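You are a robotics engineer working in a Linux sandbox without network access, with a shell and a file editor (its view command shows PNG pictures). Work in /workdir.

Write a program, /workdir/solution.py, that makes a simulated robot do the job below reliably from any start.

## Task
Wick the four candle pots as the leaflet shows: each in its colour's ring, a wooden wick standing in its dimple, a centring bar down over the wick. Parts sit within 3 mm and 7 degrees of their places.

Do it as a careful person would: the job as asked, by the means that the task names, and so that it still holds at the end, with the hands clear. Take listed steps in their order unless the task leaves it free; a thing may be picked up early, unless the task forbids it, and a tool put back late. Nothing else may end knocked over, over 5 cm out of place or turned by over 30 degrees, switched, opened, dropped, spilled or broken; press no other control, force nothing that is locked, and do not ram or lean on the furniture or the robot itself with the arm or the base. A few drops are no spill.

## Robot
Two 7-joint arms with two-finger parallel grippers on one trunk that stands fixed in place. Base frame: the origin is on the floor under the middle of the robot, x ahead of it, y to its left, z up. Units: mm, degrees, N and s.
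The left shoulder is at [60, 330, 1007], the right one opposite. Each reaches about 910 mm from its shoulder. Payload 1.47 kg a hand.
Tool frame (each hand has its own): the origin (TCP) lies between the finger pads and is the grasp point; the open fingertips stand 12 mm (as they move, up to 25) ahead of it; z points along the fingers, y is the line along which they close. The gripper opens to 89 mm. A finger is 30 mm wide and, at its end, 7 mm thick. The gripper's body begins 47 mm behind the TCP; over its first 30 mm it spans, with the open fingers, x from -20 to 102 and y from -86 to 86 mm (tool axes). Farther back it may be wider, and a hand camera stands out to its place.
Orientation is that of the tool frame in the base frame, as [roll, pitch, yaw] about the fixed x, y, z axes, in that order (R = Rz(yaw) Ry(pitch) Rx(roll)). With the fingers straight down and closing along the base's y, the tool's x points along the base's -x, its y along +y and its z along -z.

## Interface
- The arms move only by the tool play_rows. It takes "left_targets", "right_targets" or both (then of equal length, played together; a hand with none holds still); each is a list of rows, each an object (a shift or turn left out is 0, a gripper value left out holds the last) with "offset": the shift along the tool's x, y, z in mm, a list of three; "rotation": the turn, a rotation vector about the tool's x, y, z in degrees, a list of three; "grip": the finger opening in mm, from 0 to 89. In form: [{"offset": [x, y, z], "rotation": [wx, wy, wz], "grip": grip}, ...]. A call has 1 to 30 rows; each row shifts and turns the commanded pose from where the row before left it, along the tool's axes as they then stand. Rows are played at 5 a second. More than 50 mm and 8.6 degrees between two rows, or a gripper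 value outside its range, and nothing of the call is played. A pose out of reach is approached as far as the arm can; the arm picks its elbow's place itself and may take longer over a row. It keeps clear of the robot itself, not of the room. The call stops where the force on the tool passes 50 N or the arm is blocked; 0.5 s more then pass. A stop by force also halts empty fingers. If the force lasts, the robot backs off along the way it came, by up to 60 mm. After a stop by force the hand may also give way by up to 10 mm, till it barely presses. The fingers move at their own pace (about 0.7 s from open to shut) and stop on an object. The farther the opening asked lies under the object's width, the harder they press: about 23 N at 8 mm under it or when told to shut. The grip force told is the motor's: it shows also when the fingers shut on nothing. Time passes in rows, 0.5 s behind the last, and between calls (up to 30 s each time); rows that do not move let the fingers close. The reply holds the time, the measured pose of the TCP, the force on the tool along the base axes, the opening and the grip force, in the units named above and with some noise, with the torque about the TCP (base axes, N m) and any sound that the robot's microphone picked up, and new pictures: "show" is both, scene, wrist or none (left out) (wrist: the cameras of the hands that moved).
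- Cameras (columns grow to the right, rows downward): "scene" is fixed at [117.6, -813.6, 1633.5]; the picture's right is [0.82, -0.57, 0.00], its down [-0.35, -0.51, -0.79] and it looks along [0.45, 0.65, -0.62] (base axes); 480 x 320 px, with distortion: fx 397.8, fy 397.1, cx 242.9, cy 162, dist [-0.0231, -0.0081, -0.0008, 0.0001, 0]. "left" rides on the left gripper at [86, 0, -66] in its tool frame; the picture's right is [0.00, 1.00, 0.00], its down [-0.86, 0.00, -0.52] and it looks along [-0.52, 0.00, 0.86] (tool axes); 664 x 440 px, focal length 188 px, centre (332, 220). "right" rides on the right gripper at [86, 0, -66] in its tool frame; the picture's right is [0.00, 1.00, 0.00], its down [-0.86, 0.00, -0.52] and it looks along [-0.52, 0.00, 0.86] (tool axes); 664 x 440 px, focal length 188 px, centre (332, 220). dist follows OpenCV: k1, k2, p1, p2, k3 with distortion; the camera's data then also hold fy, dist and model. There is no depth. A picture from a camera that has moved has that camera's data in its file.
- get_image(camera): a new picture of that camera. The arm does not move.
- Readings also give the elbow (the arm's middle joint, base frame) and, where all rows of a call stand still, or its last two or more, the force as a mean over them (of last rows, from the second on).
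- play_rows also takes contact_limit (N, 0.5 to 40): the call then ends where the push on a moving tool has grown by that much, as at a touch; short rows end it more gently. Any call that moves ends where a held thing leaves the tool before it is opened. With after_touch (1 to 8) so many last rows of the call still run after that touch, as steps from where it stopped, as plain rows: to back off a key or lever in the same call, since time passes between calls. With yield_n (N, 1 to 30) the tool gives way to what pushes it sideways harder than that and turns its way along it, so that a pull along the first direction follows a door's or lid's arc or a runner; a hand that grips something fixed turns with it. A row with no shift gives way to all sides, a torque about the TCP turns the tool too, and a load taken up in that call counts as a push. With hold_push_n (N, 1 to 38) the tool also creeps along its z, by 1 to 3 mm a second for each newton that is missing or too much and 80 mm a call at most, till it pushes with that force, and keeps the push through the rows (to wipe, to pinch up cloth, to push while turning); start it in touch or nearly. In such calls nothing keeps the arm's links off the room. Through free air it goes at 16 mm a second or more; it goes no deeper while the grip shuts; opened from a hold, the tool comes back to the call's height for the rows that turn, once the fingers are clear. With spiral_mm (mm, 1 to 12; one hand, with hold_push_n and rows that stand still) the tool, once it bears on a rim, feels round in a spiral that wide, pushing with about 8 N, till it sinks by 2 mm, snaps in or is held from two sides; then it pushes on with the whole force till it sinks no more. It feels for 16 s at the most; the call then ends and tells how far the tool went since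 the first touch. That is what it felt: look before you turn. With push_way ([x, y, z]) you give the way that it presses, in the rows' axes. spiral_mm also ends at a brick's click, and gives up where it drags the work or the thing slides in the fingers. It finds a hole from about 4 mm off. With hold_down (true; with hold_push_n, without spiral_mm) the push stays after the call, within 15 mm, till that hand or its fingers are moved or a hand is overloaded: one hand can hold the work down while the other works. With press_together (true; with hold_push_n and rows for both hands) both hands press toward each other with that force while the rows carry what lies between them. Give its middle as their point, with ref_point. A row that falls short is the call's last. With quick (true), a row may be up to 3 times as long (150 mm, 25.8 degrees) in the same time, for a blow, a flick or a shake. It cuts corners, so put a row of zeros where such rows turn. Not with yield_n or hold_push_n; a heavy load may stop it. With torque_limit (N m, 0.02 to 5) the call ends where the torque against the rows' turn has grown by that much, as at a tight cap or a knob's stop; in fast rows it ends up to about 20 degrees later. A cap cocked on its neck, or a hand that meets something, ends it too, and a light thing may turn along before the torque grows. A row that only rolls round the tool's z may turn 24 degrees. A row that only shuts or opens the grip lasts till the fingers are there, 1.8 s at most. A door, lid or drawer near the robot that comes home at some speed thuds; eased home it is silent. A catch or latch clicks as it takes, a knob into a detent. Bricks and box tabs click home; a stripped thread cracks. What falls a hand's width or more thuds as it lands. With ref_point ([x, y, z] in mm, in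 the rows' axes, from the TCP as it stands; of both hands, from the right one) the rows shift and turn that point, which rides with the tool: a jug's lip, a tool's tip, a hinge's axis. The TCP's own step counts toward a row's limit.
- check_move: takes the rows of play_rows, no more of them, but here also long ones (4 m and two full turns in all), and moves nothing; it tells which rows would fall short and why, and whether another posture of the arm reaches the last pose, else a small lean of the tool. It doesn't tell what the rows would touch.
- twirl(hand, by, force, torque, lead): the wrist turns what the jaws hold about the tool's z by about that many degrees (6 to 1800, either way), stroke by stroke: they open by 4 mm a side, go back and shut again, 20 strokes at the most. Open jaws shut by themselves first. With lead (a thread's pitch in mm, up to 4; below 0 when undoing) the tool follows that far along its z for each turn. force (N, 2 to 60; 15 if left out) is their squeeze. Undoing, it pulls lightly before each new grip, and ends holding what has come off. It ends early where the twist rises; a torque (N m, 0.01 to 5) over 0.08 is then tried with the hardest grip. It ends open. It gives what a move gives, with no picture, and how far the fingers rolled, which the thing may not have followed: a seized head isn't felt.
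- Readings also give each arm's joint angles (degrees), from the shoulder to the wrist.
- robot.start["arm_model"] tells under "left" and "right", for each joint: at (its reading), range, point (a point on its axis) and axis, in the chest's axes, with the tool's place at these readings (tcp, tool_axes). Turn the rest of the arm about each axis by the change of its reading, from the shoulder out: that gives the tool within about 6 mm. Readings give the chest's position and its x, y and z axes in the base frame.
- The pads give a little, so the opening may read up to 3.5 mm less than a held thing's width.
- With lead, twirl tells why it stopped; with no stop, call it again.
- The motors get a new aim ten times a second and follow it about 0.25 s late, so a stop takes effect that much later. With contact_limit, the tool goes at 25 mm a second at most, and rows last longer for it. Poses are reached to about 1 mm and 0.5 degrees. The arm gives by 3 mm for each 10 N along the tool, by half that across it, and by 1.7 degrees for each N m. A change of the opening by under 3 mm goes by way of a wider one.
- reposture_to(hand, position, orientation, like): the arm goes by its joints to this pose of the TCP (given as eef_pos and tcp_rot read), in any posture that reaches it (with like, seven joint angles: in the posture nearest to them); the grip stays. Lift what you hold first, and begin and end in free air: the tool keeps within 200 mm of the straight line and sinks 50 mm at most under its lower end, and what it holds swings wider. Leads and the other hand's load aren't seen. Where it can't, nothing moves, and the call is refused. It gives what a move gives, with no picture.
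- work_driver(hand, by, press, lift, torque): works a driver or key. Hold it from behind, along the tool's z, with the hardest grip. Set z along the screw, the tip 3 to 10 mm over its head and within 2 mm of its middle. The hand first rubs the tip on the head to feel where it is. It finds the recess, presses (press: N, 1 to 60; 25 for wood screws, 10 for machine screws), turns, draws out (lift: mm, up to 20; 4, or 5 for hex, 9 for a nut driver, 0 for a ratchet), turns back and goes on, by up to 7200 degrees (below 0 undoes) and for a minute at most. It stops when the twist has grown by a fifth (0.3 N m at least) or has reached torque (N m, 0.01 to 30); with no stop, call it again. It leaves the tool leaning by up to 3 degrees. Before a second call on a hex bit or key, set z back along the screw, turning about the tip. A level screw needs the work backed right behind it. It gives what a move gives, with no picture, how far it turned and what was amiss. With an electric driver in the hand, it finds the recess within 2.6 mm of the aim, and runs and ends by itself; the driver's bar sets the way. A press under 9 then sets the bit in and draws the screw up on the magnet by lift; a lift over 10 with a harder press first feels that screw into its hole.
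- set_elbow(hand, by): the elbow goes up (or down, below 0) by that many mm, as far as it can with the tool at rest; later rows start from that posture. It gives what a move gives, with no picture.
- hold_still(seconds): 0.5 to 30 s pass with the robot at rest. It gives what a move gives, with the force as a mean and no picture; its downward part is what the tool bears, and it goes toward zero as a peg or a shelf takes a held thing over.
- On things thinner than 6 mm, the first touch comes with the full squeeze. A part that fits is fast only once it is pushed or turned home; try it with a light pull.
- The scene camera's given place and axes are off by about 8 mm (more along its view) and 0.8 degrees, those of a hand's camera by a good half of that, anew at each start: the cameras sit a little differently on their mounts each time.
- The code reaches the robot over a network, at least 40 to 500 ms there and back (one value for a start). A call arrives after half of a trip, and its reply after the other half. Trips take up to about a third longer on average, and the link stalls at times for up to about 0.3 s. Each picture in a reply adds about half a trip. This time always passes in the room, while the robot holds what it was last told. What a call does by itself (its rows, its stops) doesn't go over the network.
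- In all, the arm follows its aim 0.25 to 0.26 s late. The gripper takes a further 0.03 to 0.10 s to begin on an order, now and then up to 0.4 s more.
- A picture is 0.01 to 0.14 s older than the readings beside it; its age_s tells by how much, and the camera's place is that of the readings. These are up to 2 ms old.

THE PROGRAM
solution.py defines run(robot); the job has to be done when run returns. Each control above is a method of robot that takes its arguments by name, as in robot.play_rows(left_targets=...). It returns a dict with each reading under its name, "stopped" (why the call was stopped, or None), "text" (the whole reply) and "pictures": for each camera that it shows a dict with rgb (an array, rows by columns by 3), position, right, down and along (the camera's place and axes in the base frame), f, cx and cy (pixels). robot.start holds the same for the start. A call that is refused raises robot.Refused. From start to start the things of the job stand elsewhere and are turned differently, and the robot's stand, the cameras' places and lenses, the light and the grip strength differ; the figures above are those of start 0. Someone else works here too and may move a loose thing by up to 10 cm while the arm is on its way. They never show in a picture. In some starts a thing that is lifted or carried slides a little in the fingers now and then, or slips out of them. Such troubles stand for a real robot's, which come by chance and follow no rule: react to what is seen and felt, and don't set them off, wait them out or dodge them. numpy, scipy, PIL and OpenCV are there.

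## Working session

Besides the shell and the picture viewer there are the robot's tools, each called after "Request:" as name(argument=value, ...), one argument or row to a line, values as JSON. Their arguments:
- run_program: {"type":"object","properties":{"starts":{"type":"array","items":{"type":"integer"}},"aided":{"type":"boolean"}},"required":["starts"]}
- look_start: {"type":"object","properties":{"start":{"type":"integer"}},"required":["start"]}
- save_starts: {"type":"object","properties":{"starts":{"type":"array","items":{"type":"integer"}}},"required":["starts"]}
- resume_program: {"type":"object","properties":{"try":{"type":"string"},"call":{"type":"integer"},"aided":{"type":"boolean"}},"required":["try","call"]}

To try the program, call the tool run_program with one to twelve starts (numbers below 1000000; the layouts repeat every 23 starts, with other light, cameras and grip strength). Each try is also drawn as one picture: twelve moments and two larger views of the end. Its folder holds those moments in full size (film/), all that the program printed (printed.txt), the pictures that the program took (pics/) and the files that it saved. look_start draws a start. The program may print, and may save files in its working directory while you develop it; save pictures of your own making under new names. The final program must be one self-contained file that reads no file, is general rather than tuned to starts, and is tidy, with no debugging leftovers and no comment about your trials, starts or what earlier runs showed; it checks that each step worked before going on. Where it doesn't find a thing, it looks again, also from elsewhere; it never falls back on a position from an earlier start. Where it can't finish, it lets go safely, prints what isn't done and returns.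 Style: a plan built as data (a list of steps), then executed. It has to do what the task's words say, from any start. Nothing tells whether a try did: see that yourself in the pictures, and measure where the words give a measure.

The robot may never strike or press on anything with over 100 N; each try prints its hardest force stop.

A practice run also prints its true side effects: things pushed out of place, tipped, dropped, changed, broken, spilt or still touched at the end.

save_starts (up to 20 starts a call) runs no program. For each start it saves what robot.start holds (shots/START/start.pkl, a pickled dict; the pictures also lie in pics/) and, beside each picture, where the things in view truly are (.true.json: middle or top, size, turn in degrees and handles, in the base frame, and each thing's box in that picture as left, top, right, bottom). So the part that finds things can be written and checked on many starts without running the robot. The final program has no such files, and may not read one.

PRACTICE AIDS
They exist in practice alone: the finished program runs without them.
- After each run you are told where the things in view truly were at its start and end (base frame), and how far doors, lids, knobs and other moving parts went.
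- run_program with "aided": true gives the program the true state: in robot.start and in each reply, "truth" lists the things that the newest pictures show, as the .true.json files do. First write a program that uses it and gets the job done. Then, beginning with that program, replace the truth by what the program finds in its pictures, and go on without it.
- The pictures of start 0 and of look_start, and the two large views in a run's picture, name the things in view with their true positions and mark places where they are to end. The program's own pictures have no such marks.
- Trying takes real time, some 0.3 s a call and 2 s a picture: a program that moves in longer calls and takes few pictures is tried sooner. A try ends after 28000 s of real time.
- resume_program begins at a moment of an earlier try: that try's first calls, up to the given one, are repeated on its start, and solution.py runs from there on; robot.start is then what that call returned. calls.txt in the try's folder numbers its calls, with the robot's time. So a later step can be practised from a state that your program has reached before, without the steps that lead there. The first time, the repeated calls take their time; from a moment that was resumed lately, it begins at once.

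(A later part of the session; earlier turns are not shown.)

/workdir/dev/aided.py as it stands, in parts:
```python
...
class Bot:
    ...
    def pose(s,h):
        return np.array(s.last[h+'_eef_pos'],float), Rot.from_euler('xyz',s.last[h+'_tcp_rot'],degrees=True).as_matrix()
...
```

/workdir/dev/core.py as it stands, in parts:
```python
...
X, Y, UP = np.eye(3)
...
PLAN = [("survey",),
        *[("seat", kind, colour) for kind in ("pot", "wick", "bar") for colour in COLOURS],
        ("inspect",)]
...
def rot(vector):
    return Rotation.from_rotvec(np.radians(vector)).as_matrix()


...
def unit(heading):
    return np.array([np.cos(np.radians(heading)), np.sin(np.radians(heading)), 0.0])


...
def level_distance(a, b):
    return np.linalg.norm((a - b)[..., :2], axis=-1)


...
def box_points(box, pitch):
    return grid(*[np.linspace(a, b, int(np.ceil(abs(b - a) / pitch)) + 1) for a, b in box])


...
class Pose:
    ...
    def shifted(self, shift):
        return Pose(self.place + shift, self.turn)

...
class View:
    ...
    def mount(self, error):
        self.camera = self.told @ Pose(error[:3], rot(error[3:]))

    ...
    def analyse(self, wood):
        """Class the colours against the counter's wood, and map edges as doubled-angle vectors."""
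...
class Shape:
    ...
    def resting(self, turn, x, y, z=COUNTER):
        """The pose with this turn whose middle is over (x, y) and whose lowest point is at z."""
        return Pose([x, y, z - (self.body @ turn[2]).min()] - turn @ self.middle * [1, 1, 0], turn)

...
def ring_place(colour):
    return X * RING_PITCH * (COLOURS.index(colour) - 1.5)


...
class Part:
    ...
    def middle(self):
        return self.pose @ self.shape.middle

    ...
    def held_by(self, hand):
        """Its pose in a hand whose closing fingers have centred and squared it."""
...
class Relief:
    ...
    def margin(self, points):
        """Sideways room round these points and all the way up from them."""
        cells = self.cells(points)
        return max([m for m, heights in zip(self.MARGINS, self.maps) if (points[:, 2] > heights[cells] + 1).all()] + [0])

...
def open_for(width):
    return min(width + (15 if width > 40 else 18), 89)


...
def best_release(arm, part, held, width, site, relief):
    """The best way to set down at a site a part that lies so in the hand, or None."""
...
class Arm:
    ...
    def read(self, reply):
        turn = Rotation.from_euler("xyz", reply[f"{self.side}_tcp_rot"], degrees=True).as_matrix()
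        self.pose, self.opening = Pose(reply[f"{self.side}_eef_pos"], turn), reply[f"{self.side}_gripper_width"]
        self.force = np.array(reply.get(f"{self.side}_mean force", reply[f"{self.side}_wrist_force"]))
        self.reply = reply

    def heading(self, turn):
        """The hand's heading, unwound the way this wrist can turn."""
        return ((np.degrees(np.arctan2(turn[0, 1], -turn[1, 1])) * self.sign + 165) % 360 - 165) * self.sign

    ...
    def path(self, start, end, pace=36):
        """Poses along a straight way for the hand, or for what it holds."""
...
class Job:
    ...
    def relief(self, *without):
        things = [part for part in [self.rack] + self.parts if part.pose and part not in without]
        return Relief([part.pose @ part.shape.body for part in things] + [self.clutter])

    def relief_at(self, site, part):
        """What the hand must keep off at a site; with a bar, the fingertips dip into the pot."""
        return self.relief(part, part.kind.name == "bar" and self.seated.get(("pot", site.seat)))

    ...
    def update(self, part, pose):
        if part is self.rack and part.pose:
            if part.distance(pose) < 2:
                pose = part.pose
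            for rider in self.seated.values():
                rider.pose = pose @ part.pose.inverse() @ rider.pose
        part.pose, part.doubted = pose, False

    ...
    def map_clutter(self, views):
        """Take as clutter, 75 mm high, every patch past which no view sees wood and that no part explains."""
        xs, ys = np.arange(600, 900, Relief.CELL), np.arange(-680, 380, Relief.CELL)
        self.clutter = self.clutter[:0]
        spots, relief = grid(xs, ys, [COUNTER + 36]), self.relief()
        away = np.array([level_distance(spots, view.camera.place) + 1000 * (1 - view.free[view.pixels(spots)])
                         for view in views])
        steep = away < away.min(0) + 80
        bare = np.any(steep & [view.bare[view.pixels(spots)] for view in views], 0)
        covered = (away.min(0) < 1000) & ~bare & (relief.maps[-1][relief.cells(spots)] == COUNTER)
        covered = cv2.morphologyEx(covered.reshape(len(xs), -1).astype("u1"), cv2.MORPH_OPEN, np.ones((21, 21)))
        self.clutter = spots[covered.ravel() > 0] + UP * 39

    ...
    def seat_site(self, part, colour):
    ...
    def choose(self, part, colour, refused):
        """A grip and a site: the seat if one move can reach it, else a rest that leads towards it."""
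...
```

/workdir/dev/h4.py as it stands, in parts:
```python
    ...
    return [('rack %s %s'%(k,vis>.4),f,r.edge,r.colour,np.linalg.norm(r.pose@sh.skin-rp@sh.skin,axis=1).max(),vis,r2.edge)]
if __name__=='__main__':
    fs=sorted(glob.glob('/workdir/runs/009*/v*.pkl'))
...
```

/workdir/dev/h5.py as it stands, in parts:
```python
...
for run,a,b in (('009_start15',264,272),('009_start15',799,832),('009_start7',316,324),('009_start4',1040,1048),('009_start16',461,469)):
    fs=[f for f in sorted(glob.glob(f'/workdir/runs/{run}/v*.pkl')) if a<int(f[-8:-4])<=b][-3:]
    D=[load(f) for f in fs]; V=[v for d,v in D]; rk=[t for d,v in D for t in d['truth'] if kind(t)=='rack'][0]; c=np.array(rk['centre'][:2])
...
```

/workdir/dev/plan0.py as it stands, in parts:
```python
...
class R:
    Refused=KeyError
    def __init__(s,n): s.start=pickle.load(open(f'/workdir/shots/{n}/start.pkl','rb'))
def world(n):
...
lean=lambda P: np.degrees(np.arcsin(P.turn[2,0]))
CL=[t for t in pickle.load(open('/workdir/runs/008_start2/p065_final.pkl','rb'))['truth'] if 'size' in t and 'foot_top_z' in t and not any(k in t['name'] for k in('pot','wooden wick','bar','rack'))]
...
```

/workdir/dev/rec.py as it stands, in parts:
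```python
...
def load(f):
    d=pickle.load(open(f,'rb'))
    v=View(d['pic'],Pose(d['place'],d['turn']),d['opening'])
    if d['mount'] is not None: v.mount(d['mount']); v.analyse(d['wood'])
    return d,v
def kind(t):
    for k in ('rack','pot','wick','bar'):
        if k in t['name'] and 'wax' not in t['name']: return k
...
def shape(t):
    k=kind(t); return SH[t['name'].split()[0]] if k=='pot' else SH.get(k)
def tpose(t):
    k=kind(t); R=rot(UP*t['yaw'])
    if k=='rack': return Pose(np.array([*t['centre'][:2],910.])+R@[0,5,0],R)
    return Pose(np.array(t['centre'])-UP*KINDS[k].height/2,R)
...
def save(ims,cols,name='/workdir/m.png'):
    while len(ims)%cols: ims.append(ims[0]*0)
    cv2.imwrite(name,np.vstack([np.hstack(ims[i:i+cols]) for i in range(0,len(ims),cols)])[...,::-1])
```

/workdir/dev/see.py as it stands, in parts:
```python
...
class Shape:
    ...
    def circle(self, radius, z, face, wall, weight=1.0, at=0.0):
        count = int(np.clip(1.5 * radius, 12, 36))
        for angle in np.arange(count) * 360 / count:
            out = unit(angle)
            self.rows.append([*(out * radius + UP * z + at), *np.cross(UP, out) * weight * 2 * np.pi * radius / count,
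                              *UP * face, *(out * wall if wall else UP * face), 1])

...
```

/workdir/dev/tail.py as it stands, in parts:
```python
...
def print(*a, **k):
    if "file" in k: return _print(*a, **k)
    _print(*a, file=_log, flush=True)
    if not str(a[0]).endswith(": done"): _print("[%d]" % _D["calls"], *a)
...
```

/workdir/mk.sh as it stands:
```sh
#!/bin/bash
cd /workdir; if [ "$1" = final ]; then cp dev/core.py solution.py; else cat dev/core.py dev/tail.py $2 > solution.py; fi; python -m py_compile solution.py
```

Request:
run_program(
  starts=[12,16,4,15,7,9,10,3],
  aided=true,
)

```text
start 12: the program ran to its end; ended at 588 s after 386 calls; force stops 0; side effects: none; picture: runs/010_start12/film.png
truly, at the start (base frame, mm): pouring rack middle [699.0, -164.0, 920.0], turned -76.0 degrees; pink candle pot middle [699.0, -395.0, 935.0], turned -121.0 degrees; wooden wick middle [580.0, 25.0, 946.0], turned -63.0 degrees; centring bar middle [563.0, 88.0, 917.0], turned 2.0 degrees; yellow candle pot middle [623.0, -518.0, 935.0], turned -93.0 degrees; wooden wick middle [539.0, -49.0, 946.0], turned -77.0 degrees; centring bar middle [654.0, 197.0, 917.0], turned -19.0 degrees; green candle pot middle [720.0, -524.0, 935.0], turned -76.0 degrees; wooden wick middle [578.0, -157.0, 946.0], turned -83.0 degrees; centring bar middle [778.0, 72.0, 917.0], turned 7.0 degrees; blue candle pot middle [564.0, -385.0, 935.0], turned -79.0 degrees; wooden wick middle [570.0, -207.0, 946.0], turned -104.0 degrees; centring bar middle [619.0, 137.0, 917.0], turned -1.0 degrees
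truly, at the end (base frame, mm): pouring rack middle [699.0, -164.0, 920.0], turned -76.0 degrees; pink candle pot middle [674.0, -47.0, 947.0], turned -120.0 degrees; wooden wick middle [674.0, -47.0, 963.0], turned -64.0 degrees; centring bar middle [694.0, -125.0, 974.0], turned 105.0 degrees; yellow candle pot middle [694.0, -125.0, 947.0], turned -62.0 degrees; wooden wick middle [733.0, -279.0, 963.0], turned -77.0 degrees; centring bar middle [733.0, -279.0, 974.0], turned 104.0 degrees; green candle pot middle [714.0, -202.0, 947.0], turned -36.0 degrees; wooden wick middle [693.0, -125.0, 963.0], turned -83.0 degrees; centring bar middle [674.0, -47.0, 974.0], turned 104.0 degrees; blue candle pot middle [733.0, -279.0, 947.0], turned -38.0 degrees; wooden wick middle [714.0, -202.0, 963.0], turned -104.0 degrees; centring bar middle [715.0, -202.0, 974.0], turned -76.0 degrees
truly, parts that move: top wax counter drawer slides from 0 (shut) to 475 (open) mm: 0 at the start, 0 to 0 on the way, 0 at the end
[60] slid yellow pot 4mm 1deg
[299] relay bar right tilt 0
[314] slid bar 1mm 5deg
[386] All four pots are wicked.

start 16: the program ran to its end; ended at 655 s after 438 calls; force stops 0; side effects: none; picture: runs/010_start16/film.png
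truly, at the start (base frame, mm): pouring rack middle [687.0, -156.0, 920.0], turned -102.0 degrees; pink candle pot middle [744.0, -393.0, 935.0], turned -84.0 degrees; wooden wick middle [554.0, 14.0, 946.0], turned -74.0 degrees; centring bar middle [576.0, 69.0, 917.0], turned -7.0 degrees; yellow candle pot middle [612.0, -496.0, 935.0], turned -82.0 degrees; wooden wick middle [563.0, -99.0, 946.0], turned -113.0 degrees; centring bar middle [668.0, 189.0, 917.0], turned 0.0 degrees; green candle pot middle [700.0, -519.0, 935.0], turned -106.0 degrees; wooden wick middle [533.0, -164.0, 946.0], turned -77.0 degrees; centring bar middle [762.0, 89.0, 917.0], turned -5.0 degrees; blue candle pot middle [556.0, -317.0, 935.0], turned -73.0 degrees; wooden wick middle [563.0, -212.0, 946.0], turned -94.0 degrees; centring bar middle [617.0, 126.0, 917.0], turned -33.0 degrees
truly, at the end (base frame, mm): pouring rack middle [687.0, -156.0, 920.0], turned -102.0 degrees; pink candle pot middle [717.0, -39.0, 947.0], turned -84.0 degrees; wooden wick middle [667.0, -275.0, 963.0], turned -73.0 degrees; centring bar middle [700.0, -118.0, 974.0], turned 79.0 degrees; yellow candle pot middle [699.0, -118.0, 947.0], turned -81.0 degrees; wooden wick middle [716.0, -40.0, 963.0], turned -113.0 degrees; centring bar middle [668.0, -275.0, 974.0], turned 78.0 degrees; green candle pot middle [683.0, -197.0, 947.0], turned -96.0 degrees; wooden wick middle [683.0, -197.0, 963.0], turned -77.0 degrees; centring bar middle [717.0, -39.0, 974.0], turned 78.0 degrees; blue candle pot middle [667.0, -274.0, 947.0], turned -74.0 degrees; wooden wick middle [699.0, -117.0, 963.0], turned -94.0 degrees; centring bar middle [683.0, -197.0, 974.0], turned 78.0 degrees
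truly, parts that move: top wax counter drawer slides from 0 (shut) to 475 (open) mm: 0 at the start, 0 to 0 on the way, 0 at the end
[237]   the hand met something on the way to the bar
[253]   the hand met something on the way to the bar
[268]   the hand met something on the way to the bar
[283]   the hand met something on the way to the bar
[296]   the hand met something on the way to the bar
[310]   the hand met something on the way to the bar
[438] All four pots are wicked.

start 4: the program ran to its end; ended at 526 s after 366 calls; force stops 0; side effects: none; picture: runs/010_start4/film.png
truly, at the start (base frame, mm): pouring rack middle [663.0, -158.0, 920.0], turned -85.0 degrees; pink candle pot middle [776.0, -397.0, 935.0], turned -115.0 degrees; wooden wick middle [521.0, -79.0, 946.0], turned -124.0 degrees; centring bar middle [571.0, 70.0, 917.0], turned 9.0 degrees; yellow candle pot middle [615.0, -517.0, 935.0], turned -115.0 degrees; wooden wick middle [569.0, -56.0, 946.0], turned -104.0 degrees; centring bar middle [600.0, 192.0, 917.0], turned -8.0 degrees; green candle pot middle [706.0, -490.0, 935.0], turned -69.0 degrees; wooden wick middle [561.0, -150.0, 946.0], turned -86.0 degrees; centring bar middle [670.0, 82.0, 917.0], turned -18.0 degrees; blue candle pot middle [562.0, -415.0, 935.0], turned -91.0 degrees; wooden wick middle [562.0, -239.0, 946.0], turned -109.0 degrees; centring bar middle [769.0, 62.0, 917.0], turned -32.0 degrees
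truly, at the end (base frame, mm): pouring rack middle [663.0, -158.0, 920.0], turned -85.0 degrees; pink candle pot middle [658.0, -38.0, 947.0], turned -114.0 degrees; wooden wick middle [678.0, -278.0, 963.0], turned -124.0 degrees; centring bar middle [672.0, -198.0, 974.0], turned 94.0 degrees; yellow candle pot middle [664.0, -118.0, 947.0], turned -85.0 degrees; wooden wick middle [658.0, -38.0, 963.0], turned -103.0 degrees; centring bar middle [678.0, -277.0, 974.0], turned 94.0 degrees; green candle pot middle [671.0, -198.0, 947.0], turned -49.0 degrees; wooden wick middle [664.0, -118.0, 963.0], turned -86.0 degrees; centring bar middle [657.0, -38.0, 974.0], turned 95.0 degrees; blue candle pot middle [678.0, -278.0, 947.0], turned -71.0 degrees; wooden wick middle [671.0, -197.0, 963.0], turned -81.0 degrees; centring bar middle [663.0, -118.0, 974.0], turned 95.0 degrees
truly, parts that move: top wax counter drawer slides from 0 (shut) to 475 (open) mm: 0 at the start, 0 to 0 on the way, 0 at the end
[108] slid blue pot 4mm 0deg
[241] relay bar right tilt 0
[353]   at the pink ring the pot is off by [-0.8 -0.2  3.3] mm, tilted by 1 and turned by 0 degrees
[365] inspect: NOT done
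[366] Not done: inspect

start 15: the program ran to its end; ended at 545 s after 364 calls; force stops 0; side effects: none; picture: runs/010_start15/film.png
truly, at the start (base frame, mm): pouring rack middle [717.0, -147.0, 920.0], turned -85.0 degrees; pink candle pot middle [704.0, -412.0, 935.0], turned -88.0 degrees; wooden wick middle [605.0, -30.0, 946.0], turned -58.0 degrees; centring bar middle [554.0, 31.0, 917.0], turned -3.0 degrees; yellow candle pot middle [608.0, -521.0, 935.0], turned -128.0 degrees; wooden wick middle [532.0, -99.0, 946.0], turned -76.0 degrees; centring bar middle [542.0, 103.0, 917.0], turned 26.0 degrees; green candle pot middle [716.0, -500.0, 935.0], turned -109.0 degrees; wooden wick middle [581.0, -78.0, 946.0], turned -116.0 degrees; centring bar middle [677.0, 81.0, 917.0], turned -19.0 degrees; blue candle pot middle [545.0, -291.0, 935.0], turned -73.0 degrees; wooden wick middle [564.0, -168.0, 946.0], turned -59.0 degrees; centring bar middle [638.0, 139.0, 917.0], turned 2.0 degrees
truly, at the end (base frame, mm): pouring rack middle [717.0, -147.0, 920.0], turned -85.0 degrees; pink candle pot middle [711.0, -28.0, 947.0], turned -89.0 degrees; wooden wick middle [710.0, -28.0, 963.0], turned -59.0 degrees; centring bar middle [718.0, -106.0, 974.0], turned 95.0 degrees; yellow candle pot middle [718.0, -106.0, 947.0], turned -107.0 degrees; wooden wick middle [732.0, -266.0, 963.0], turned -76.0 degrees; centring bar middle [732.0, -266.0, 974.0], turned 96.0 degrees; green candle pot middle [725.0, -187.0, 947.0], turned -87.0 degrees; wooden wick middle [718.0, -107.0, 963.0], turned -117.0 degrees; centring bar middle [711.0, -28.0, 974.0], turned 96.0 degrees; blue candle pot middle [732.0, -266.0,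 947.0], turned -42.0 degrees; wooden wick middle [725.0, -187.0, 963.0], turned -60.0 degrees; centring bar middle [726.0, -186.0, 974.0], turned 96.0 degrees
truly, parts that move: top wax counter drawer slides from 0 (shut) to 475 (open) mm: 0 at the start, 0 to 0 on the way, 0 at the end
[76]   the green pot is not where it was
[364] All four pots are wicked.

start 7: the program ran to its end; ended at 498 s after 347 calls; force stops 0; side effects: none; picture: runs/010_start7/film.png
truly, at the start (base frame, mm): pouring rack middle [721.0, -154.0, 920.0], turned -63.0 degrees; pink candle pot middle [753.0, -404.0, 935.0], turned -81.0 degrees; wooden wick middle [565.0, -28.0, 946.0], turned -80.0 degrees; centring bar middle [555.0, 50.0, 917.0], turned 6.0 degrees; yellow candle pot middle [618.0, -499.0, 935.0], turned -79.0 degrees; wooden wick middle [569.0, -80.0, 946.0], turned -78.0 degrees; centring bar middle [635.0, 195.0, 917.0], turned 24.0 degrees; green candle pot middle [698.0, -521.0, 935.0], turned -82.0 degrees; wooden wick middle [525.0, -211.0, 946.0], turned -100.0 degrees; centring bar middle [670.0, 58.0, 917.0], turned 10.0 degrees; blue candle pot middle [628.0, -407.0, 935.0], turned -81.0 degrees; wooden wick middle [542.0, -255.0, 946.0], turned -86.0 degrees; centring bar middle [578.0, 116.0, 917.0], turned 20.0 degrees
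truly, at the end (base frame, mm): pouring rack middle [721.0, -154.0, 920.0], turned -63.0 degrees; pink candle pot middle [671.0, -44.0, 947.0], turned -81.0 degrees; wooden wick middle [670.0, -45.0, 963.0], turned -80.0 degrees; centring bar middle [707.0, -118.0, 974.0], turned -63.0 degrees; yellow candle pot middle [707.0, -117.0, 947.0], turned -109.0 degrees; wooden wick middle [707.0, -118.0, 963.0], turned -79.0 degrees; centring bar middle [780.0, -259.0, 974.0], turned -63.0 degrees; green candle pot middle [743.0, -187.0, 947.0], turned -112.0 degrees; wooden wick middle [780.0, -259.0, 963.0], turned -100.0 degrees; centring bar middle [671.0, -44.0, 974.0], turned -64.0 degrees; blue candle pot middle [780.0, -259.0, 947.0], turned -101.0 degrees; wooden wick middle [743.0, -188.0, 963.0], turned -87.0 degrees; centring bar middle [743.0, -187.0, 974.0], turned -63.0 degrees
truly, parts that move: top wax counter drawer slides from 0 (shut) to 475 (open) mm: 0 at the start, 0 to 0 on the way, 0 at the end
[347] All four pots are wicked.

start 9: the program ran to its end; ended at 521 s after 370 calls; force stops 0; side effects: none; picture: runs/010_start9/film.png
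truly, at the start (base frame, mm): pouring rack middle [682.0, -174.0, 920.0], turned -86.0 degrees; pink candle pot middle [694.0, -398.0, 935.0], turned -109.0 degrees; wooden wick middle [575.0, 18.0, 946.0], turned -62.0 degrees; centring bar middle [564.0, 76.0, 917.0], turned -22.0 degrees; yellow candle pot middle [616.0, -532.0, 935.0], turned -72.0 degrees; wooden wick middle [517.0, -98.0, 946.0], turned -82.0 degrees; centring bar middle [568.0, 153.0, 917.0], turned 26.0 degrees; green candle pot middle [709.0, -531.0, 935.0], turned -97.0 degrees; wooden wick middle [536.0, -142.0, 946.0], turned -99.0 degrees; centring bar middle [694.0, 80.0, 917.0], turned -2.0 degrees; blue candle pot middle [585.0, -424.0, 935.0], turned -116.0 degrees; wooden wick middle [558.0, -230.0, 946.0], turned -96.0 degrees; centring bar middle [708.0, 41.0, 917.0], turned 1.0 degrees
truly, at the end (base frame, mm): pouring rack middle [682.0, -174.0, 920.0], turned -86.0 degrees; pink candle pot middle [678.0, -55.0, 947.0], turned -110.0 degrees; wooden wick middle [678.0, -55.0, 963.0], turned -62.0 degrees; centring bar middle [691.0, -214.0, 974.0], turned 94.0 degrees; yellow candle pot middle [683.0, -134.0, 947.0], turned -50.0 degrees; wooden wick middle [696.0, -293.0, 963.0], turned -83.0 degrees; centring bar middle [697.0, -293.0, 974.0], turned 94.0 degrees; green candle pot middle [690.0, -214.0, 947.0], turned -76.0 degrees; wooden wick middle [683.0, -135.0, 963.0], turned -99.0 degrees; centring bar middle [684.0, -134.0, 974.0], turned 95.0 degrees; blue candle pot middle [697.0, -293.0, 947.0], turned -106.0 degrees; wooden wick middle [691.0, -214.0, 963.0], turned -95.0 degrees; centring bar middle [678.0, -55.0, 974.0], turned 95.0 degrees
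truly, parts that move: top wax counter drawer slides from 0 (shut) to 475 (open) mm: 0 at the start, 0 to 0 on the way, 0 at the end
[370] All four pots are wicked.

start 10: the program ran to its end; ended at 515 s after 353 calls; force stops 0; side effects: none; picture: runs/010_start10/film.png
truly, at the start (base frame, mm): pouring rack middle [697.0, -167.0, 920.0], turned -106.0 degrees; pink candle pot middle [706.0, -398.0, 935.0], turned -71.0 degrees; wooden wick middle [569.0, -48.0, 946.0], turned -86.0 degrees; centring bar middle [560.0, 70.0, 917.0], turned 8.0 degrees; yellow candle pot middle [616.0, -483.0, 935.0], turned -103.0 degrees; wooden wick middle [551.0, -112.0, 946.0], turned -80.0 degrees; centring bar middle [607.0, 195.0, 917.0], turned -21.0 degrees; green candle pot middle [734.0, -531.0, 935.0], turned -103.0 degrees; wooden wick middle [552.0, -175.0, 946.0], turned -81.0 degrees; centring bar middle [716.0, 82.0, 917.0], turned -10.0 degrees; blue candle pot middle [547.0, -321.0, 935.0], turned -119.0 degrees; wooden wick middle [575.0, -246.0, 946.0], turned -94.0 degrees; centring bar middle [606.0, 120.0, 917.0], turned -15.0 degrees
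truly, at the end (base frame, mm): pouring rack middle [697.0, -167.0, 920.0], turned -106.0 degrees; pink candle pot middle [735.0, -53.0, 947.0], turned -70.0 degrees; wooden wick middle [734.0, -53.0, 963.0], turned -86.0 degrees; centring bar middle [714.0, -130.0, 974.0], turned 74.0 degrees; yellow candle pot middle [714.0, -130.0, 947.0], turned -103.0 degrees; wooden wick middle [713.0, -130.0, 963.0], turned -80.0 degrees; centring bar middle [667.0, -283.0, 974.0], turned 74.0 degrees; green candle pot middle [691.0, -207.0, 947.0], turned -103.0 degrees; wooden wick middle [667.0, -283.0, 963.0], turned -81.0 degrees; centring bar middle [734.0, -53.0, 974.0], turned 73.0 degrees; blue candle pot middle [668.0, -283.0, 947.0], turned -105.0 degrees; wooden wick middle [690.0, -208.0, 963.0], turned -94.0 degrees; centring bar middle [691.0, -207.0, 974.0], turned 74.0 degrees
truly, parts that move: top wax counter drawer slides from 0 (shut) to 475 (open) mm: 0 at the start, 0 to 0 on the way, 0 at the end
[30] slid pink pot 3mm 1deg
[353] All four pots are wicked.

start 3: the program ran to its end; ended at 530 s after 361 calls; force stops 0; side effects: none; picture: runs/010_start3/film.png
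truly, at the start (base frame, mm): pouring rack middle [698.0, -140.0, 920.0], turned -85.0 degrees; pink candle pot middle [721.0, -412.0, 935.0], turned -80.0 degrees; wooden wick middle [535.0, -13.0, 946.0], turned -111.0 degrees; centring bar middle [547.0, 48.0, 917.0], turned 15.0 degrees; yellow candle pot middle [539.0, -514.0, 935.0], turned -74.0 degrees; wooden wick middle [602.0, -75.0, 946.0], turned -74.0 degrees; centring bar middle [635.0, 196.0, 917.0], turned -7.0 degrees; green candle pot middle [654.0, -502.0, 935.0], turned -76.0 degrees; wooden wick middle [542.0, -109.0, 946.0], turned -78.0 degrees; centring bar middle [727.0, 78.0, 917.0], turned 0.0 degrees; blue candle pot middle [539.0, -282.0, 935.0], turned -95.0 degrees; wooden wick middle [591.0, -185.0, 946.0], turned -62.0 degrees; centring bar middle [596.0, 130.0, 917.0], turned 22.0 degrees
truly, at the end (base frame, mm): pouring rack middle [698.0, -140.0, 920.0], turned -85.0 degrees; pink candle pot middle [692.0, -20.0, 947.0], turned -79.0 degrees; wooden wick middle [714.0, -260.0, 963.0], turned -112.0 degrees; centring bar middle [699.0, -99.0, 974.0], turned 95.0 degrees; yellow candle pot middle [699.0, -99.0, 947.0], turned -54.0 degrees; wooden wick middle [692.0, -20.0, 963.0], turned -74.0 degrees; centring bar middle [714.0, -259.0, 974.0], turned 95.0 degrees; green candle pot middle [706.0, -180.0, 947.0], turned -55.0 degrees; wooden wick middle [706.0, -180.0, 963.0], turned -78.0 degrees; centring bar middle [692.0, -20.0, 974.0], turned 95.0 degrees; blue candle pot middle [714.0, -259.0, 947.0], turned -75.0 degrees; wooden wick middle [698.0, -99.0, 963.0], turned -62.0 degrees; centring bar middle [707.0, -180.0, 974.0], turned 96.0 degrees
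truly, parts that move: top wax counter drawer slides from 0 (shut) to 475 (open) mm: 0 at the start, 0 to 0 on the way, 0 at the end
[258]   the bar is not where it was
[361] All four pots are wicked.
```

```bash
cd /workdir; grep -B1 "hand met" runs/010_start16/log.txt | grep -v "^--\|hand met" | cut -c1-150; grep "choose bar" runs/010_start16/log.txt | cut -c1-120;  awk '/#23[2-9] /' runs/010_start16/log.txt | cut -c1-150; for r in runs/010*; do echo -n "$r j1 range: "; grep " r t" $r/log.txt | sed 's/.*J \[ *//' | awk '{if(NR==1||$1<a)a=$1; if(NR==1||$1>b)b=$1} END{print a,b}'; done; ls runs/010_start16/ | grep "v02[3-4]"
```

```text
   #237 r t332.4 [752.3  89.3 962.5] h-5 l50 w38.1 F [-0.4  0.3 -1. ] st607 stopped in row 6 (right hand): touch; the commanded pose now lies on t   J
   #253 r t362.2 [751.6  89.6 961.7] h-5 l50 w37.6 F [-0.6  0.4  0.4] st609 stopped in row 5 (right hand): touch; the commanded pose now lies on t   J
   #268 r t392.0 [751.5  89.9 959.7] h-5 l50 w38.3 F [-2.7 -3.1  0.6] st606 stopped in row 5 (right hand): touch; the commanded pose now lies on t   J
   #283 r t419.9 [751.7  88.2 958.3] h-5 l50 w38.2 F [-0.1 -0.8  0.7] st606 stopped in row 6 (right hand): touch; the commanded pose now lies on t   J
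   #296 r t443.7 [752.9  89.4 958.7] h-5 l50 w38.0 F [-0.4  0.3  1.1] st607 stopped in row 7 (right hand): touch; the commanded pose now lies on t   J
   #310 r t467.6 [752.   90.5 953.3] h-5 l50 w38.0 F [ 0.6  0.5 -1.3] st607 stopped in row 8 (right hand): touch; the commanded pose now lies on t   J
  choose bar [761.5  89.3 910. ] tilt 0 right h-5 l50 w20 m-1.7 -> [716.5 -39.2 967. ] pink
  choose bar [761.4  89.1 910. ] tilt 0 right h-5 l50 w20 m-2.7 -> [716.5 -39.2 967. ] pink
  choose bar [761.4  89.2 910. ] tilt 0 right h-5 l50 w20 m-3.7 -> [716.5 -39.2 967. ] pink
  choose bar [761.4  89.2 910. ] tilt 0 right h-5 l50 w20 m-4.7 -> [716.5 -39.2 967. ] pink
  choose bar [761.4  89.2 910. ] tilt 0 right h-5 l50 w20 m-5.7 -> [716.5 -39.2 967. ] pink
  choose bar [761.6  89.  910. ] tilt 0 right h-5 l50 w20 m-6.7 -> [716.5 -39.2 967. ] pink
  choose bar [761.6  89.1 910. ] tilt 0 right h-5 l50 w20 m-7.7 -> [716.5 -39.2 967. ] pink
  choose bar [575.2  68.5 910. ] tilt 0 right h-7 l25 w20 m7.2 -> [ 699.1 -117.9  967. ] yellow
  choose bar [616.4 126.7 910. ] tilt 0 right h-32 l35 w20 m4.3 -> [ 682.8 -196.4  967. ] green
  choose bar [667.9 188.4 910. ] tilt 0 right h0 l40 w20 m5.0 -> [ 667.6 -273.9  967. ] blue
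   #232 r t322.5 [ 606.4 -258.5 1043.8] h15 l30 w88.7 F [-0.1  0.3  0.3] st421    J [ 17  -6 -10 122   6  34 -12] 
   #233 r t326.9 [ 740.3   92.7 1045.9] h-5 l50 w38.1 F [ 0.7 -0.4 -0.5] st617    J [ 44  46 -10  57 -37  45  63] 
   #234 r t328.6 [741.9  89.8 983.2] h-5 l50 w38.1 F [ 0.2 -0.3 -0.7] st603    J [ 45  47 -13  64 -40  38  70] 
   #235 r t329.6 [741.9  89.9 983.7] h-5 l50 w38.1 F [ 0.  -0.1  0.1] st603    J [ 45  47 -13  64 -40  38  70] 
   #236 r t330.7 [751.8  89.6 973.2] h-5 l50 w38.1 F [0.  0.5 0.4] st610    J [ 44  50 -12  61 -40  38  69] 
   #237 r t332.4 [752.3  89.3 962.5] h-5 l50 w38.1 F [-0.4  0.3 -1. ] st607 stopped in row 6 (right hand): touch; the commanded pose now lies on t   J
   #238 r t333.5 [752.3  88.8 962.5] h-5 l50 w45.9 F [-0.4 -1.3  0.6] st607    J [ 44  50 -13  62 -40  36  70] 
   #239 r t335.5 [ 751.8   88.6 1045. ] h-5 l50 w45.9 F [ 0.   0.1 -0.2] st622    J [ 43  48 -10  54 -36  45  61] 
runs/010_start10 j1 range: -130 61
runs/010_start12 j1 range: -3 66
runs/010_start15 j1 range: -5 69
runs/010_start16 j1 range: -124 65
runs/010_start3 j1 range: -9 80
runs/010_start4 j1 range: -127 63
runs/010_start7 j1 range: -7 70
runs/010_start9 j1 range: -107 54
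v0230.pkl
v0232.pkl
v0235.pkl
v0241.pkl
v0243.pkl
v0245.pkl
v0248.pkl
```

View /workdir/runs/010_start16/film.png

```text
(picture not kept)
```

```bash
cd /workdir && ls runs/010_start16/ | grep "v03[0-2]"; cat > dev/h6.py <<'E'
import sys; sys.path.insert(0,'/workdir/dev')
from rec import *
ims=[]
for f in ('0235','0324','0245','0019'):
    d=pickle.load(open(f'/workdir/runs/010_start16/v{f}.pkl','rb')); ims.append(d['pic']['rgb'][:360])
    print(f,d['place'],[(t['name'],t['centre'],t['size'],t['yaw']) for t in d['truth'] if not kind(t)])
save(ims,2)
E
python dev/h6.py
```

```text
v0300.pkl
v0302.pkl
v0304.pkl
v0307.pkl
v0314.pkl
v0316.pkl
v0318.pkl
v0321.pkl
v0326.pklTraceback (most recent call last):
  File "/workdir/dev/h6.py", line 6, in <module>
    print(f,d['place'],[(t['name'],t['centre'],t['size'],t['yaw']) for t in d['truth'] if not kind(t)])
                                               ~^^^^^^^^
KeyError: 'size'
```

```bash
cd /workdir && sed -i "s/'0324'/'0321'/; s/(t\['name'\],t\['centre'\],t\['size'\],t\['yaw'\])/t/" dev/h6.py && python dev/h6.py | cut -c1-400; awk '/#32[2-9] /' runs/010_start16/log.txt | cut -c1-150
```

```text
0235 [741.9  89.9 983.7] [{'name': 'soy wax slab', 'centre': [803.0, 256.0, 964.0], 'size': [240.0, 130.0, 36.0], 'yaw': -93.0, 'tilt': 0, 'foot_top_z': [946.0, 982.0]}, {'name': 'soy wax slab', 'centre': [803.0, 256.0, 928.0], 'size': [240.0, 130.0, 36.0], 'yaw': -82.0, 'tilt': 0, 'foot_top_z': [910.0, 946.0]}, {'name': 'top wax counter drawer', 'centre': [731.0, 224.0, 779.0], 'handles': [[485.0
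0321 [742.3  91.  984.5] [{'name': 'soy wax slab', 'centre': [807.0, 262.0, 964.0], 'size': [240.0, 130.0, 36.0], 'yaw': -93.0, 'tilt': 0, 'foot_top_z': [946.0, 982.0]}, {'name': 'soy wax slab', 'centre': [803.0, 256.0, 928.0], 'size': [240.0, 130.0, 36.0], 'yaw': -82.0, 'tilt': 0, 'foot_top_z': [910.0, 946.0]}, {'name': 'top wax counter drawer', 'centre': [731.0, 224.0, 779.0], 'handles': [[485.0
0245 [ 678.8  123.3 1045.9] [{'name': 'soy wax slab', 'centre': [803.0, 256.0, 964.0], 'size': [240.0, 130.0, 36.0], 'yaw': -93.0, 'tilt': 0, 'foot_top_z': [946.0, 982.0]}, {'name': 'soy wax slab', 'centre': [803.0, 256.0, 928.0], 'size': [240.0, 130.0, 36.0], 'yaw': -82.0, 'tilt': 0, 'foot_top_z': [910.0, 946.0]}, {'name': 'top wax counter drawer', 'centre': [731.0, 224.0, 779.0], 'handles': [[48
0019 [ 720.7   89.6 1050.6] [{'name': 'soy wax slab', 'centre': [803.0, 256.0, 964.0], 'size': [240.0, 130.0, 36.0], 'yaw': -93.0, 'tilt': 0, 'foot_top_z': [946.0, 982.0]}, {'name': 'soy wax slab', 'centre': [803.0, 256.0, 928.0], 'size': [240.0, 130.0, 36.0], 'yaw': -82.0, 'tilt': 0, 'foot_top_z': [910.0, 946.0]}]
   #322 r t495.4 [753.3  88.9 972.7] h-5 l50 w37.8 F [ 0.8 -1.6  0. ] st610    J [ 46  51 -17  61 -35  37  68] 
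   #323 r t496.2 [751.6  90.5 972.9] h-5 l50 w37.8 F [0.1 0.4 0.1] st610    J [ 47  50 -17  61 -35  37  68] 
   #324 r t496.9 [751.6  89.8 972.4] h-5 l50 w37.8 F [ 1.3 -0.3  0.4] st609    J [ 46  50 -17  62 -35  36  67] 
   #325 r t499.1 [751.1  90.1 941.1] h-5 l50 w37.8 F [1.9 0.3 0.5] st606    J [ 47  52 -18  63 -36  34  70] 
   #326 r t500.1 [751.2  90.  941.6] h-5 l50 w37.8 F [-0.2  0.2 -0.1] st606    J [ 47  52 -18  63 -36  34  70] 
   #327 r t501.7 [751.2  90.1 941.5] h-6 l50 w20.0 F [ 0.1 -0.1 -0. ] st607    J [ 47  52 -18  63 -36  34  71] 
   #328 r t502.7 [751.1  90.2 961.1] h-6 l50 w20.0 F [-0.4 -0.9 -0.6] st609  heldErr [-0.5 -0.2  0.4] tilt 1  J [ 47  51 -18  62 -35  36  69] 
   #329 r t504.1 [ 752.    90.4 1037.8] h-6 l50 w20.0 F [0.6 0.1 0.5] st623  heldErr [-0.5 -0.4 -0.3] tilt 1  J [ 45  49 -15  54 -32  44  61] 
```

View /workdir/m.png

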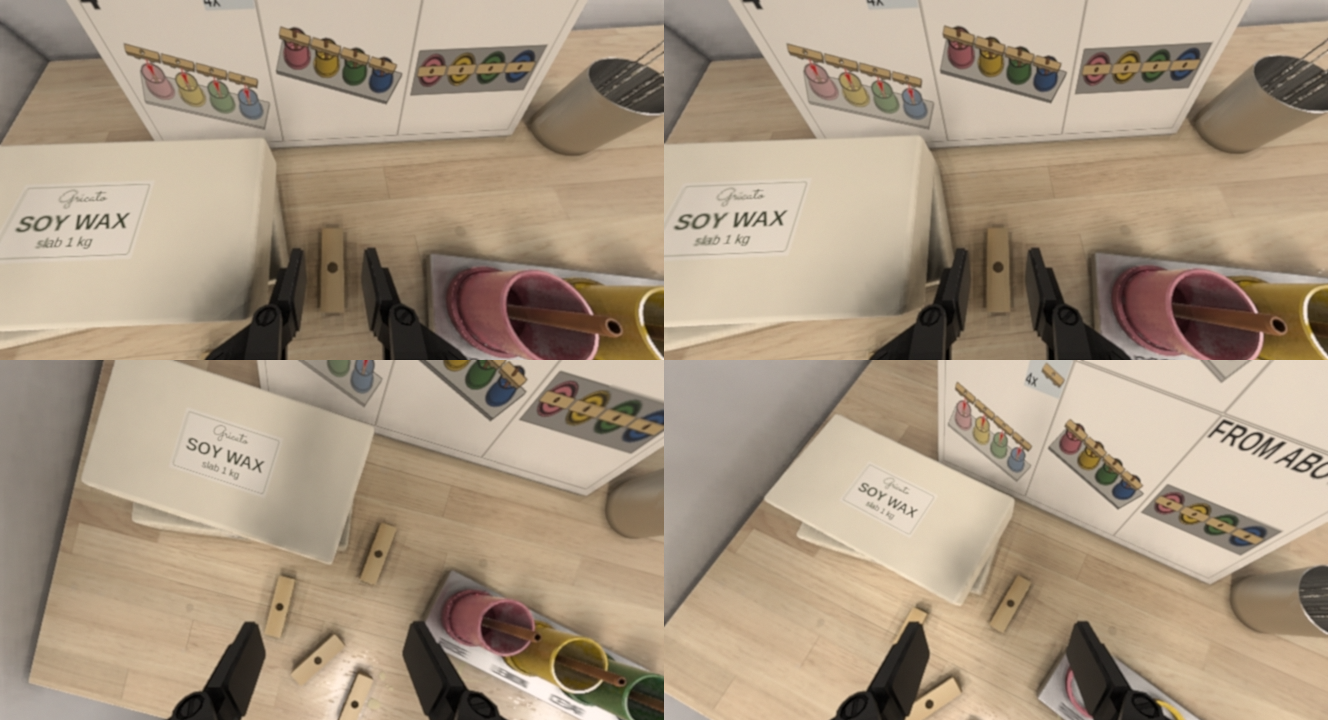

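```bash
cd /workdir && cat > dev/h7.py <<'E'
import sys; sys.path.insert(0,'/workdir/dev')
from rec import *
class R:
    class Refused(Exception): pass
def job_from(run):
    n=int(run.split('start')[1])%23
    R.start=pickle.load(open(f'/workdir/shots/{n}/start.pkl','rb')); job=Job(R)
    fs=sorted(glob.glob(f'/workdir/runs/{run}/v*.pkl')); later=pickle.load(open(fs[10],'rb'))
    V=[];T={}
    for f in fs[:9]:
        d,v=load(f); v.mount(later['mount']); v.analyse(later['wood']); V.append(v)
        for t in d['truth'] or []: T[t['name'],tuple(t['centre'])]=t
    T=list(T.values()); free=list(job.parts)
    for t in T:
        k=kind(t)
        if k=='rack':
            p=tpose(t); job.update(job.rack,p)
        elif k:
            part=next(p for p in free if p.kind.name==k and (p.colour is None or t['name'].startswith(p.colour))); free.remove(part); job.update(part,tpose(t))
    return job,V,T
def outline(t): return np.array(t['centre'])+(np.array([[1,1,0],[1,-1,0],[-1,-1,0],[-1,1,0]])*np.array(t['size'])/2)@rot(UP*t['yaw']).T
if __name__=='__main__':
  ims=[]
  for run in sys.argv[1:]:
    job,V,T=job_from(run); job.map_clutter(V)
    im=np.full((400,440,3),255,'u1'); px=lambda P:np.c_[(260-P[:,1])*2,(880-P[:,0])*2].round().astype('i')
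    for p in px(job.clutter): cv2.circle(im,tuple(map(int,p)),2,(190,190,190),-1)
    for t in T:
        if 'size' in t and ('slab' in t['name'] or 'bar' in t['name']): cv2.polylines(im,[px(outline(t))],True,(255,0,0) if t['centre'][2]>950 else (0,0,255))
    cv2.putText(im,run,(5,15),0,.5,(0,0,0)); ims.append(im)
  save(ims,3)
E
python dev/h7.py 010_start16 009_start16 010_start12 009_start17 010_start3 010_start10
```

```text
Traceback (most recent call last):
  File "/workdir/dev/h7.py", line 25, in <module>
    job,V,T=job_from(run); job.map_clutter(V)
            ~~~~~~~~^^^^^
  File "/workdir/dev/h7.py", line 19, in job_from
    part=next(p for p in free if p.kind.name==k and (p.colour is None or t['name'].startswith(p.colour))); free.remove(part); job.update(part,tpose(t))
StopIteration
```

```bash
cd /workdir && sed -i "s/part=next(p for p in free if p.kind.name==k and (p.colour is None or t\['name'\].startswith(p.colour))); free.remove/part=next((p for p in free if p.kind.name==k and (p.colour is None or t['name'].startswith(p.colour))),None)\n            if part: free.remove/" dev/h7.py && python dev/h7.py 010_start16 009_start16 010_start12 009_start17 010_start3 010_start10
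```

```text
(no output)
```

View /workdir/m.png

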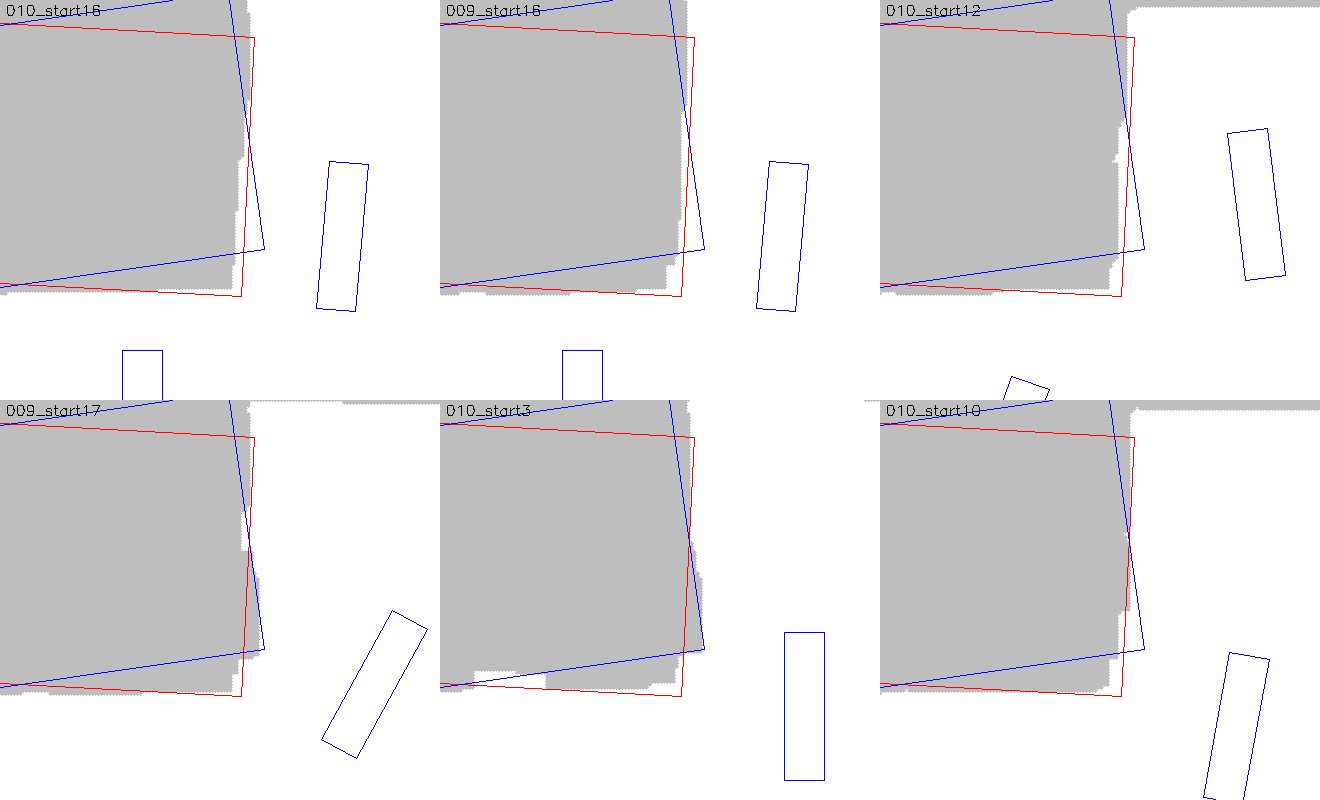

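```bash
cd /workdir && cat dev/plan0.py; grep -A25 "is not where" runs/010_start15/log.txt runs/010_start3/log.txt | grep "found\|choose" | cut -c1-150
```

```text
import sys; sys.path.insert(0,'/workdir/dev')
import pickle, time, json
from core import *
from reach import layout
np.set_printoptions(suppress=True,precision=0)
class R:
    Refused=KeyError
    def __init__(s,n): s.start=pickle.load(open(f'/workdir/shots/{n}/start.pkl','rb'))
def world(n):
    j=Job(R(n)); T=layout(n)
    for t in T:
        nm=t['name']
        k='rack' if 'rack' in nm else 'wick' if nm=='wooden wick' else 'bar' if 'bar' in nm else nm.split()[0]+' pot' if 'candle pot' in nm else None
        if not k: continue
        p=[p for p in [j.rack]+j.parts if p.name==k and p.pose is None]
        if not p: continue
        pl=np.array([*t['centre'][:2],910.])+(5*unit(t['yaw']+90) if k=='rack' else 0); p[0].pose=Pose(pl,rot(UP*t['yaw'])); p[0].doubted=False
    return j,T
lean=lambda P: np.degrees(np.arcsin(P.turn[2,0]))
CL=[t for t in pickle.load(open('/workdir/runs/008_start2/p065_final.pkl','rb'))['truth'] if 'size' in t and 'foot_top_z' in t and not any(k in t['name'] for k in('pot','wooden wick','bar','rack'))]
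if __name__=='__main__':
  print([(t['name'],t['centre'],t['size']) for t in CL])
  for n in map(int,sys.argv[1:]):
    j,T=world(n); out=''; t0=time.time()
    for _,kind,colour in PLAN[1:-1]:
        ring=j.rack.pose@ring_place(colour)
        c=[p for p in j.parts if p.kind.name==kind and p.colour in(None,colour) and p not in j.seated.values() and p.pose]
        if not c: out+=' ?'; j.seated[kind,colour]=Part(kind,wick_shape()); continue
        part=min(c,key=lambda p:level_distance(p.middle,ring))
        for i in range(3):
            try: g,s=j.choose(part,colour,[])
            except Setback: out+=' NONE%s'%part.pose.place[:2]; break
            held=part.held_by(g.pose); r=best_release(g.arm,part,held,g.width,s,j.relief_at(s,part))
            for P in (g.pose,r.pose,r.entry):
                pts=P@hand_points(open_for(g.width))
                for t in CL:
                    d=abs((pts-t['centre'])@rot(UP*t.get('yaw',0)))-np.array(t['size'])/2
                    dd=np.linalg.norm(np.maximum(d,0),axis=1).min()
                    if dd<25: out+=' !%s %.0f'%(t['name'][:8],dd)
            if not s.seat or g.merit<4 or r.merit<3: out+=' %s%s%s(%.0f/%.0f m%.0f>%.0f/%.0f r%.0f m%.0f)'%(kind[0],'' if g.arm is j.right else 'L','' if s.seat else 'RELAY%d'%g.width,g.arm.heading(g.pose.turn),lean(g.pose),g.merit,g.arm.heading(r.pose.turn),g.arm.heading(r.entry.turn),(r.pose@held).tilt,r.merit)
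            part.pose=r.pose@held
            if s.seat: part.pose=Pose(s.place,j.rack.pose.turn); break
        j.seated[kind,colour]=part
    print(n,out,round(time.time()-t0))
runs/010_start15/log.txt-     found green pot [ 676.5 -582.8  910. ] tilt 0
runs/010_start15/log.txt-  choose green pot [ 676.5 -582.8  910. ] tilt 0 right h0 l25 w56 m7.3 -> [ 725.3 -186.6  922. ] green
runs/010_start3/log.txt-     found bar [543.9 -51.6 910. ] tilt 0
runs/010_start3/log.txt-  choose bar [543.9 -51.6 910. ] tilt 0 right h15 l25 w20 m6.4 -> [699.3 -99.5 967. ] yellow
```

```bash
cd /workdir && python - <<'E'
p='dev/core.py'; s=open(p).read()
def sub(a,b):
    global s
    assert s.count(a)==1,(a,s.count(a))
    s=s.replace(a,b)
sub('''    return min(width + (15 if width > 40 else 18), 89)''','''    return width + (12 if width > 10 else 18)''')
sub('''        self.clutter = spots[covered.ravel() > 0] + UP * 39''','''        self.clutter = spots[cv2.dilate(covered, np.ones((9, 9))).ravel() > 0] + UP * 39''')
open(p,'w').write(s)
E
cat > dev/mc.py <<'E'
# Monte-Carlo of the planner: a part displaced (mode move) or fallen (mode fall)
import sys; sys.path.insert(0,'/workdir/dev')
from plan0 import *
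from multiprocessing import Pool
cv2.setNumThreads(1)
CLP=np.vstack([np.array([*t['centre'][:2],985])+box_points([(-t['size'][0]/2-3,t['size'][0]/2+3),(-t['size'][1]/2-3,t['size'][1]/2+3),(0,0)],1.4)@rot(UP*t.get('yaw',0)).T for t in CL if t['centre'][0]<950 and 900<t['centre'][2]<1050 and t['size'][0]<300])
def solve(j,part,colour):
    out=''
    for i in range(5):
        try: g,s=j.choose(part,colour,[])
        except Setback: return out+' NONE',False
        held=part.held_by(g.pose); r=best_release(g.arm,part,held,g.width,s,j.relief_at(s,part))
        if not s.seat or g.merit<3: out+=' %s%s(%.0f/%.0f m%.0f>%.0f/%.0f t%.0f)'%('' if g.arm is j.right else 'L','' if s.seat else 'RELAY%d'%g.width,g.arm.heading(g.pose.turn),lean(g.pose),g.merit,g.arm.heading(r.pose.turn),lean(r.pose),(r.pose@held).tilt)
        part.pose=r.pose@held
        if s.seat: return out,True
    return out+' LOOP',False
def trial(a):
    mode,seed=a; rng=np.random.default_rng(seed); n=seed%23
    j,T=world(n); j.clutter=CLP; k=rng.integers(*RANGE); res=[]
    for i,(_,kind,colour) in enumerate(PLAN[1:-1]):
        ring=j.rack.pose@ring_place(colour)
        c=[p for p in j.parts if p.kind.name==kind and p.colour in(None,colour) and p not in j.seated.values() and p.pose]
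        if not c: return res
        part=min(c,key=lambda p:level_distance(p.middle,ring))
        if mode=='plain' and kind=='bar' or mode!='plain' and i==k:
            rel=j.relief(part); p0=part.pose
            for _ in range(0 if mode=='plain' else 200):
                if mode=='move': part.pose=p0.shifted(unit(rng.uniform(0,360))*rng.uniform(50,100))
                else:
                    at=p0.place+(ring-p0.place)*rng.uniform(0,1)+rng.normal(size=3)*30
                    part.pose=part.shape.resting(rot(UP*rng.uniform(0,360))@part.kind.rests[rng.integers(len(part.kind.rests))][0],*at[:2])
                pts=(part.pose@part.shape.body[::7])*[1,1,0]+UP*912
                if 500<part.middle[0]<840 and rel.margin(pts)>=(7 if mode=='move' else 1.5): break
            desc='%d %s %s tilt%.0f yaw%.0f'%(n,kind,part.middle[:2],part.pose.tilt,np.degrees(np.arctan2(*part.pose.turn[1::-1,2 if part.pose.tilt>45 and kind!='bar' else 0])))
            res.append((kind,desc,*solve(j,part,colour)))
            if mode!='plain': return res
        part.pose=Pose(j.seat_site(part,colour).place,j.rack.pose.turn); j.seated[kind,colour]=part
    return res
RANGE=eval(sys.argv[3]) if len(sys.argv)>3 else (0,12)
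if __name__=='__main__':
    with Pool() as P: R=[x for r in P.map(trial,[(sys.argv[1],s) for s in range(int(sys.argv[2]))],1) for x in r]
    for k in ('pot','wick','bar'):
        L=[r for r in R if r[0]==k]; print(k,len(L),'failed',sum(not r[3] for r in L),'relay',sum('RELAY' in r[2] for r in L),'left',sum(' L' in r[2] for r in L))
    for r in R:
        if not r[3] or (sys.argv[1]=='plain' and r[2]) or (len(sys.argv)>4 and r[2]): print(r[1],r[2])
E
export OMP_NUM_THREADS=1; time python dev/mc.py plain 23; time python dev/mc.py move 160
```

```text
pot 0 failed 0 relay 0 left 0
wick 0 failed 0 relay 0 left 0
bar 92 failed 1 relay 3 left 0
4 bar [769.  62.] tilt0 yaw-32  RELAY74(58/40 m2>15/40 t0)
9 bar [708.  41.] tilt0 yaw1  (1/25 m3>94/25 t0)
10 bar [607. 195.] tilt0 yaw-21  (-21/50 m3>74/50 t0)
12 bar [654. 197.] tilt0 yaw-19  RELAY74(71/55 m-0>15/55 t0)
16 bar [762.  89.] tilt0 yaw-5  NONE
17 bar [738.  73.] tilt0 yaw-29  RELAY74(61/35 m3>15/35 t0)
pot 46 failed 0 relay 0 left 0
wick 56 failed 0 relay 0 left 0
bar 58 failed 0 relay 8 left 1
real	0m22.375s
user	0m41.719s
sys	0m1.361s

real	1m1.212s
user	1m56.334s
sys	0m4.890s
```

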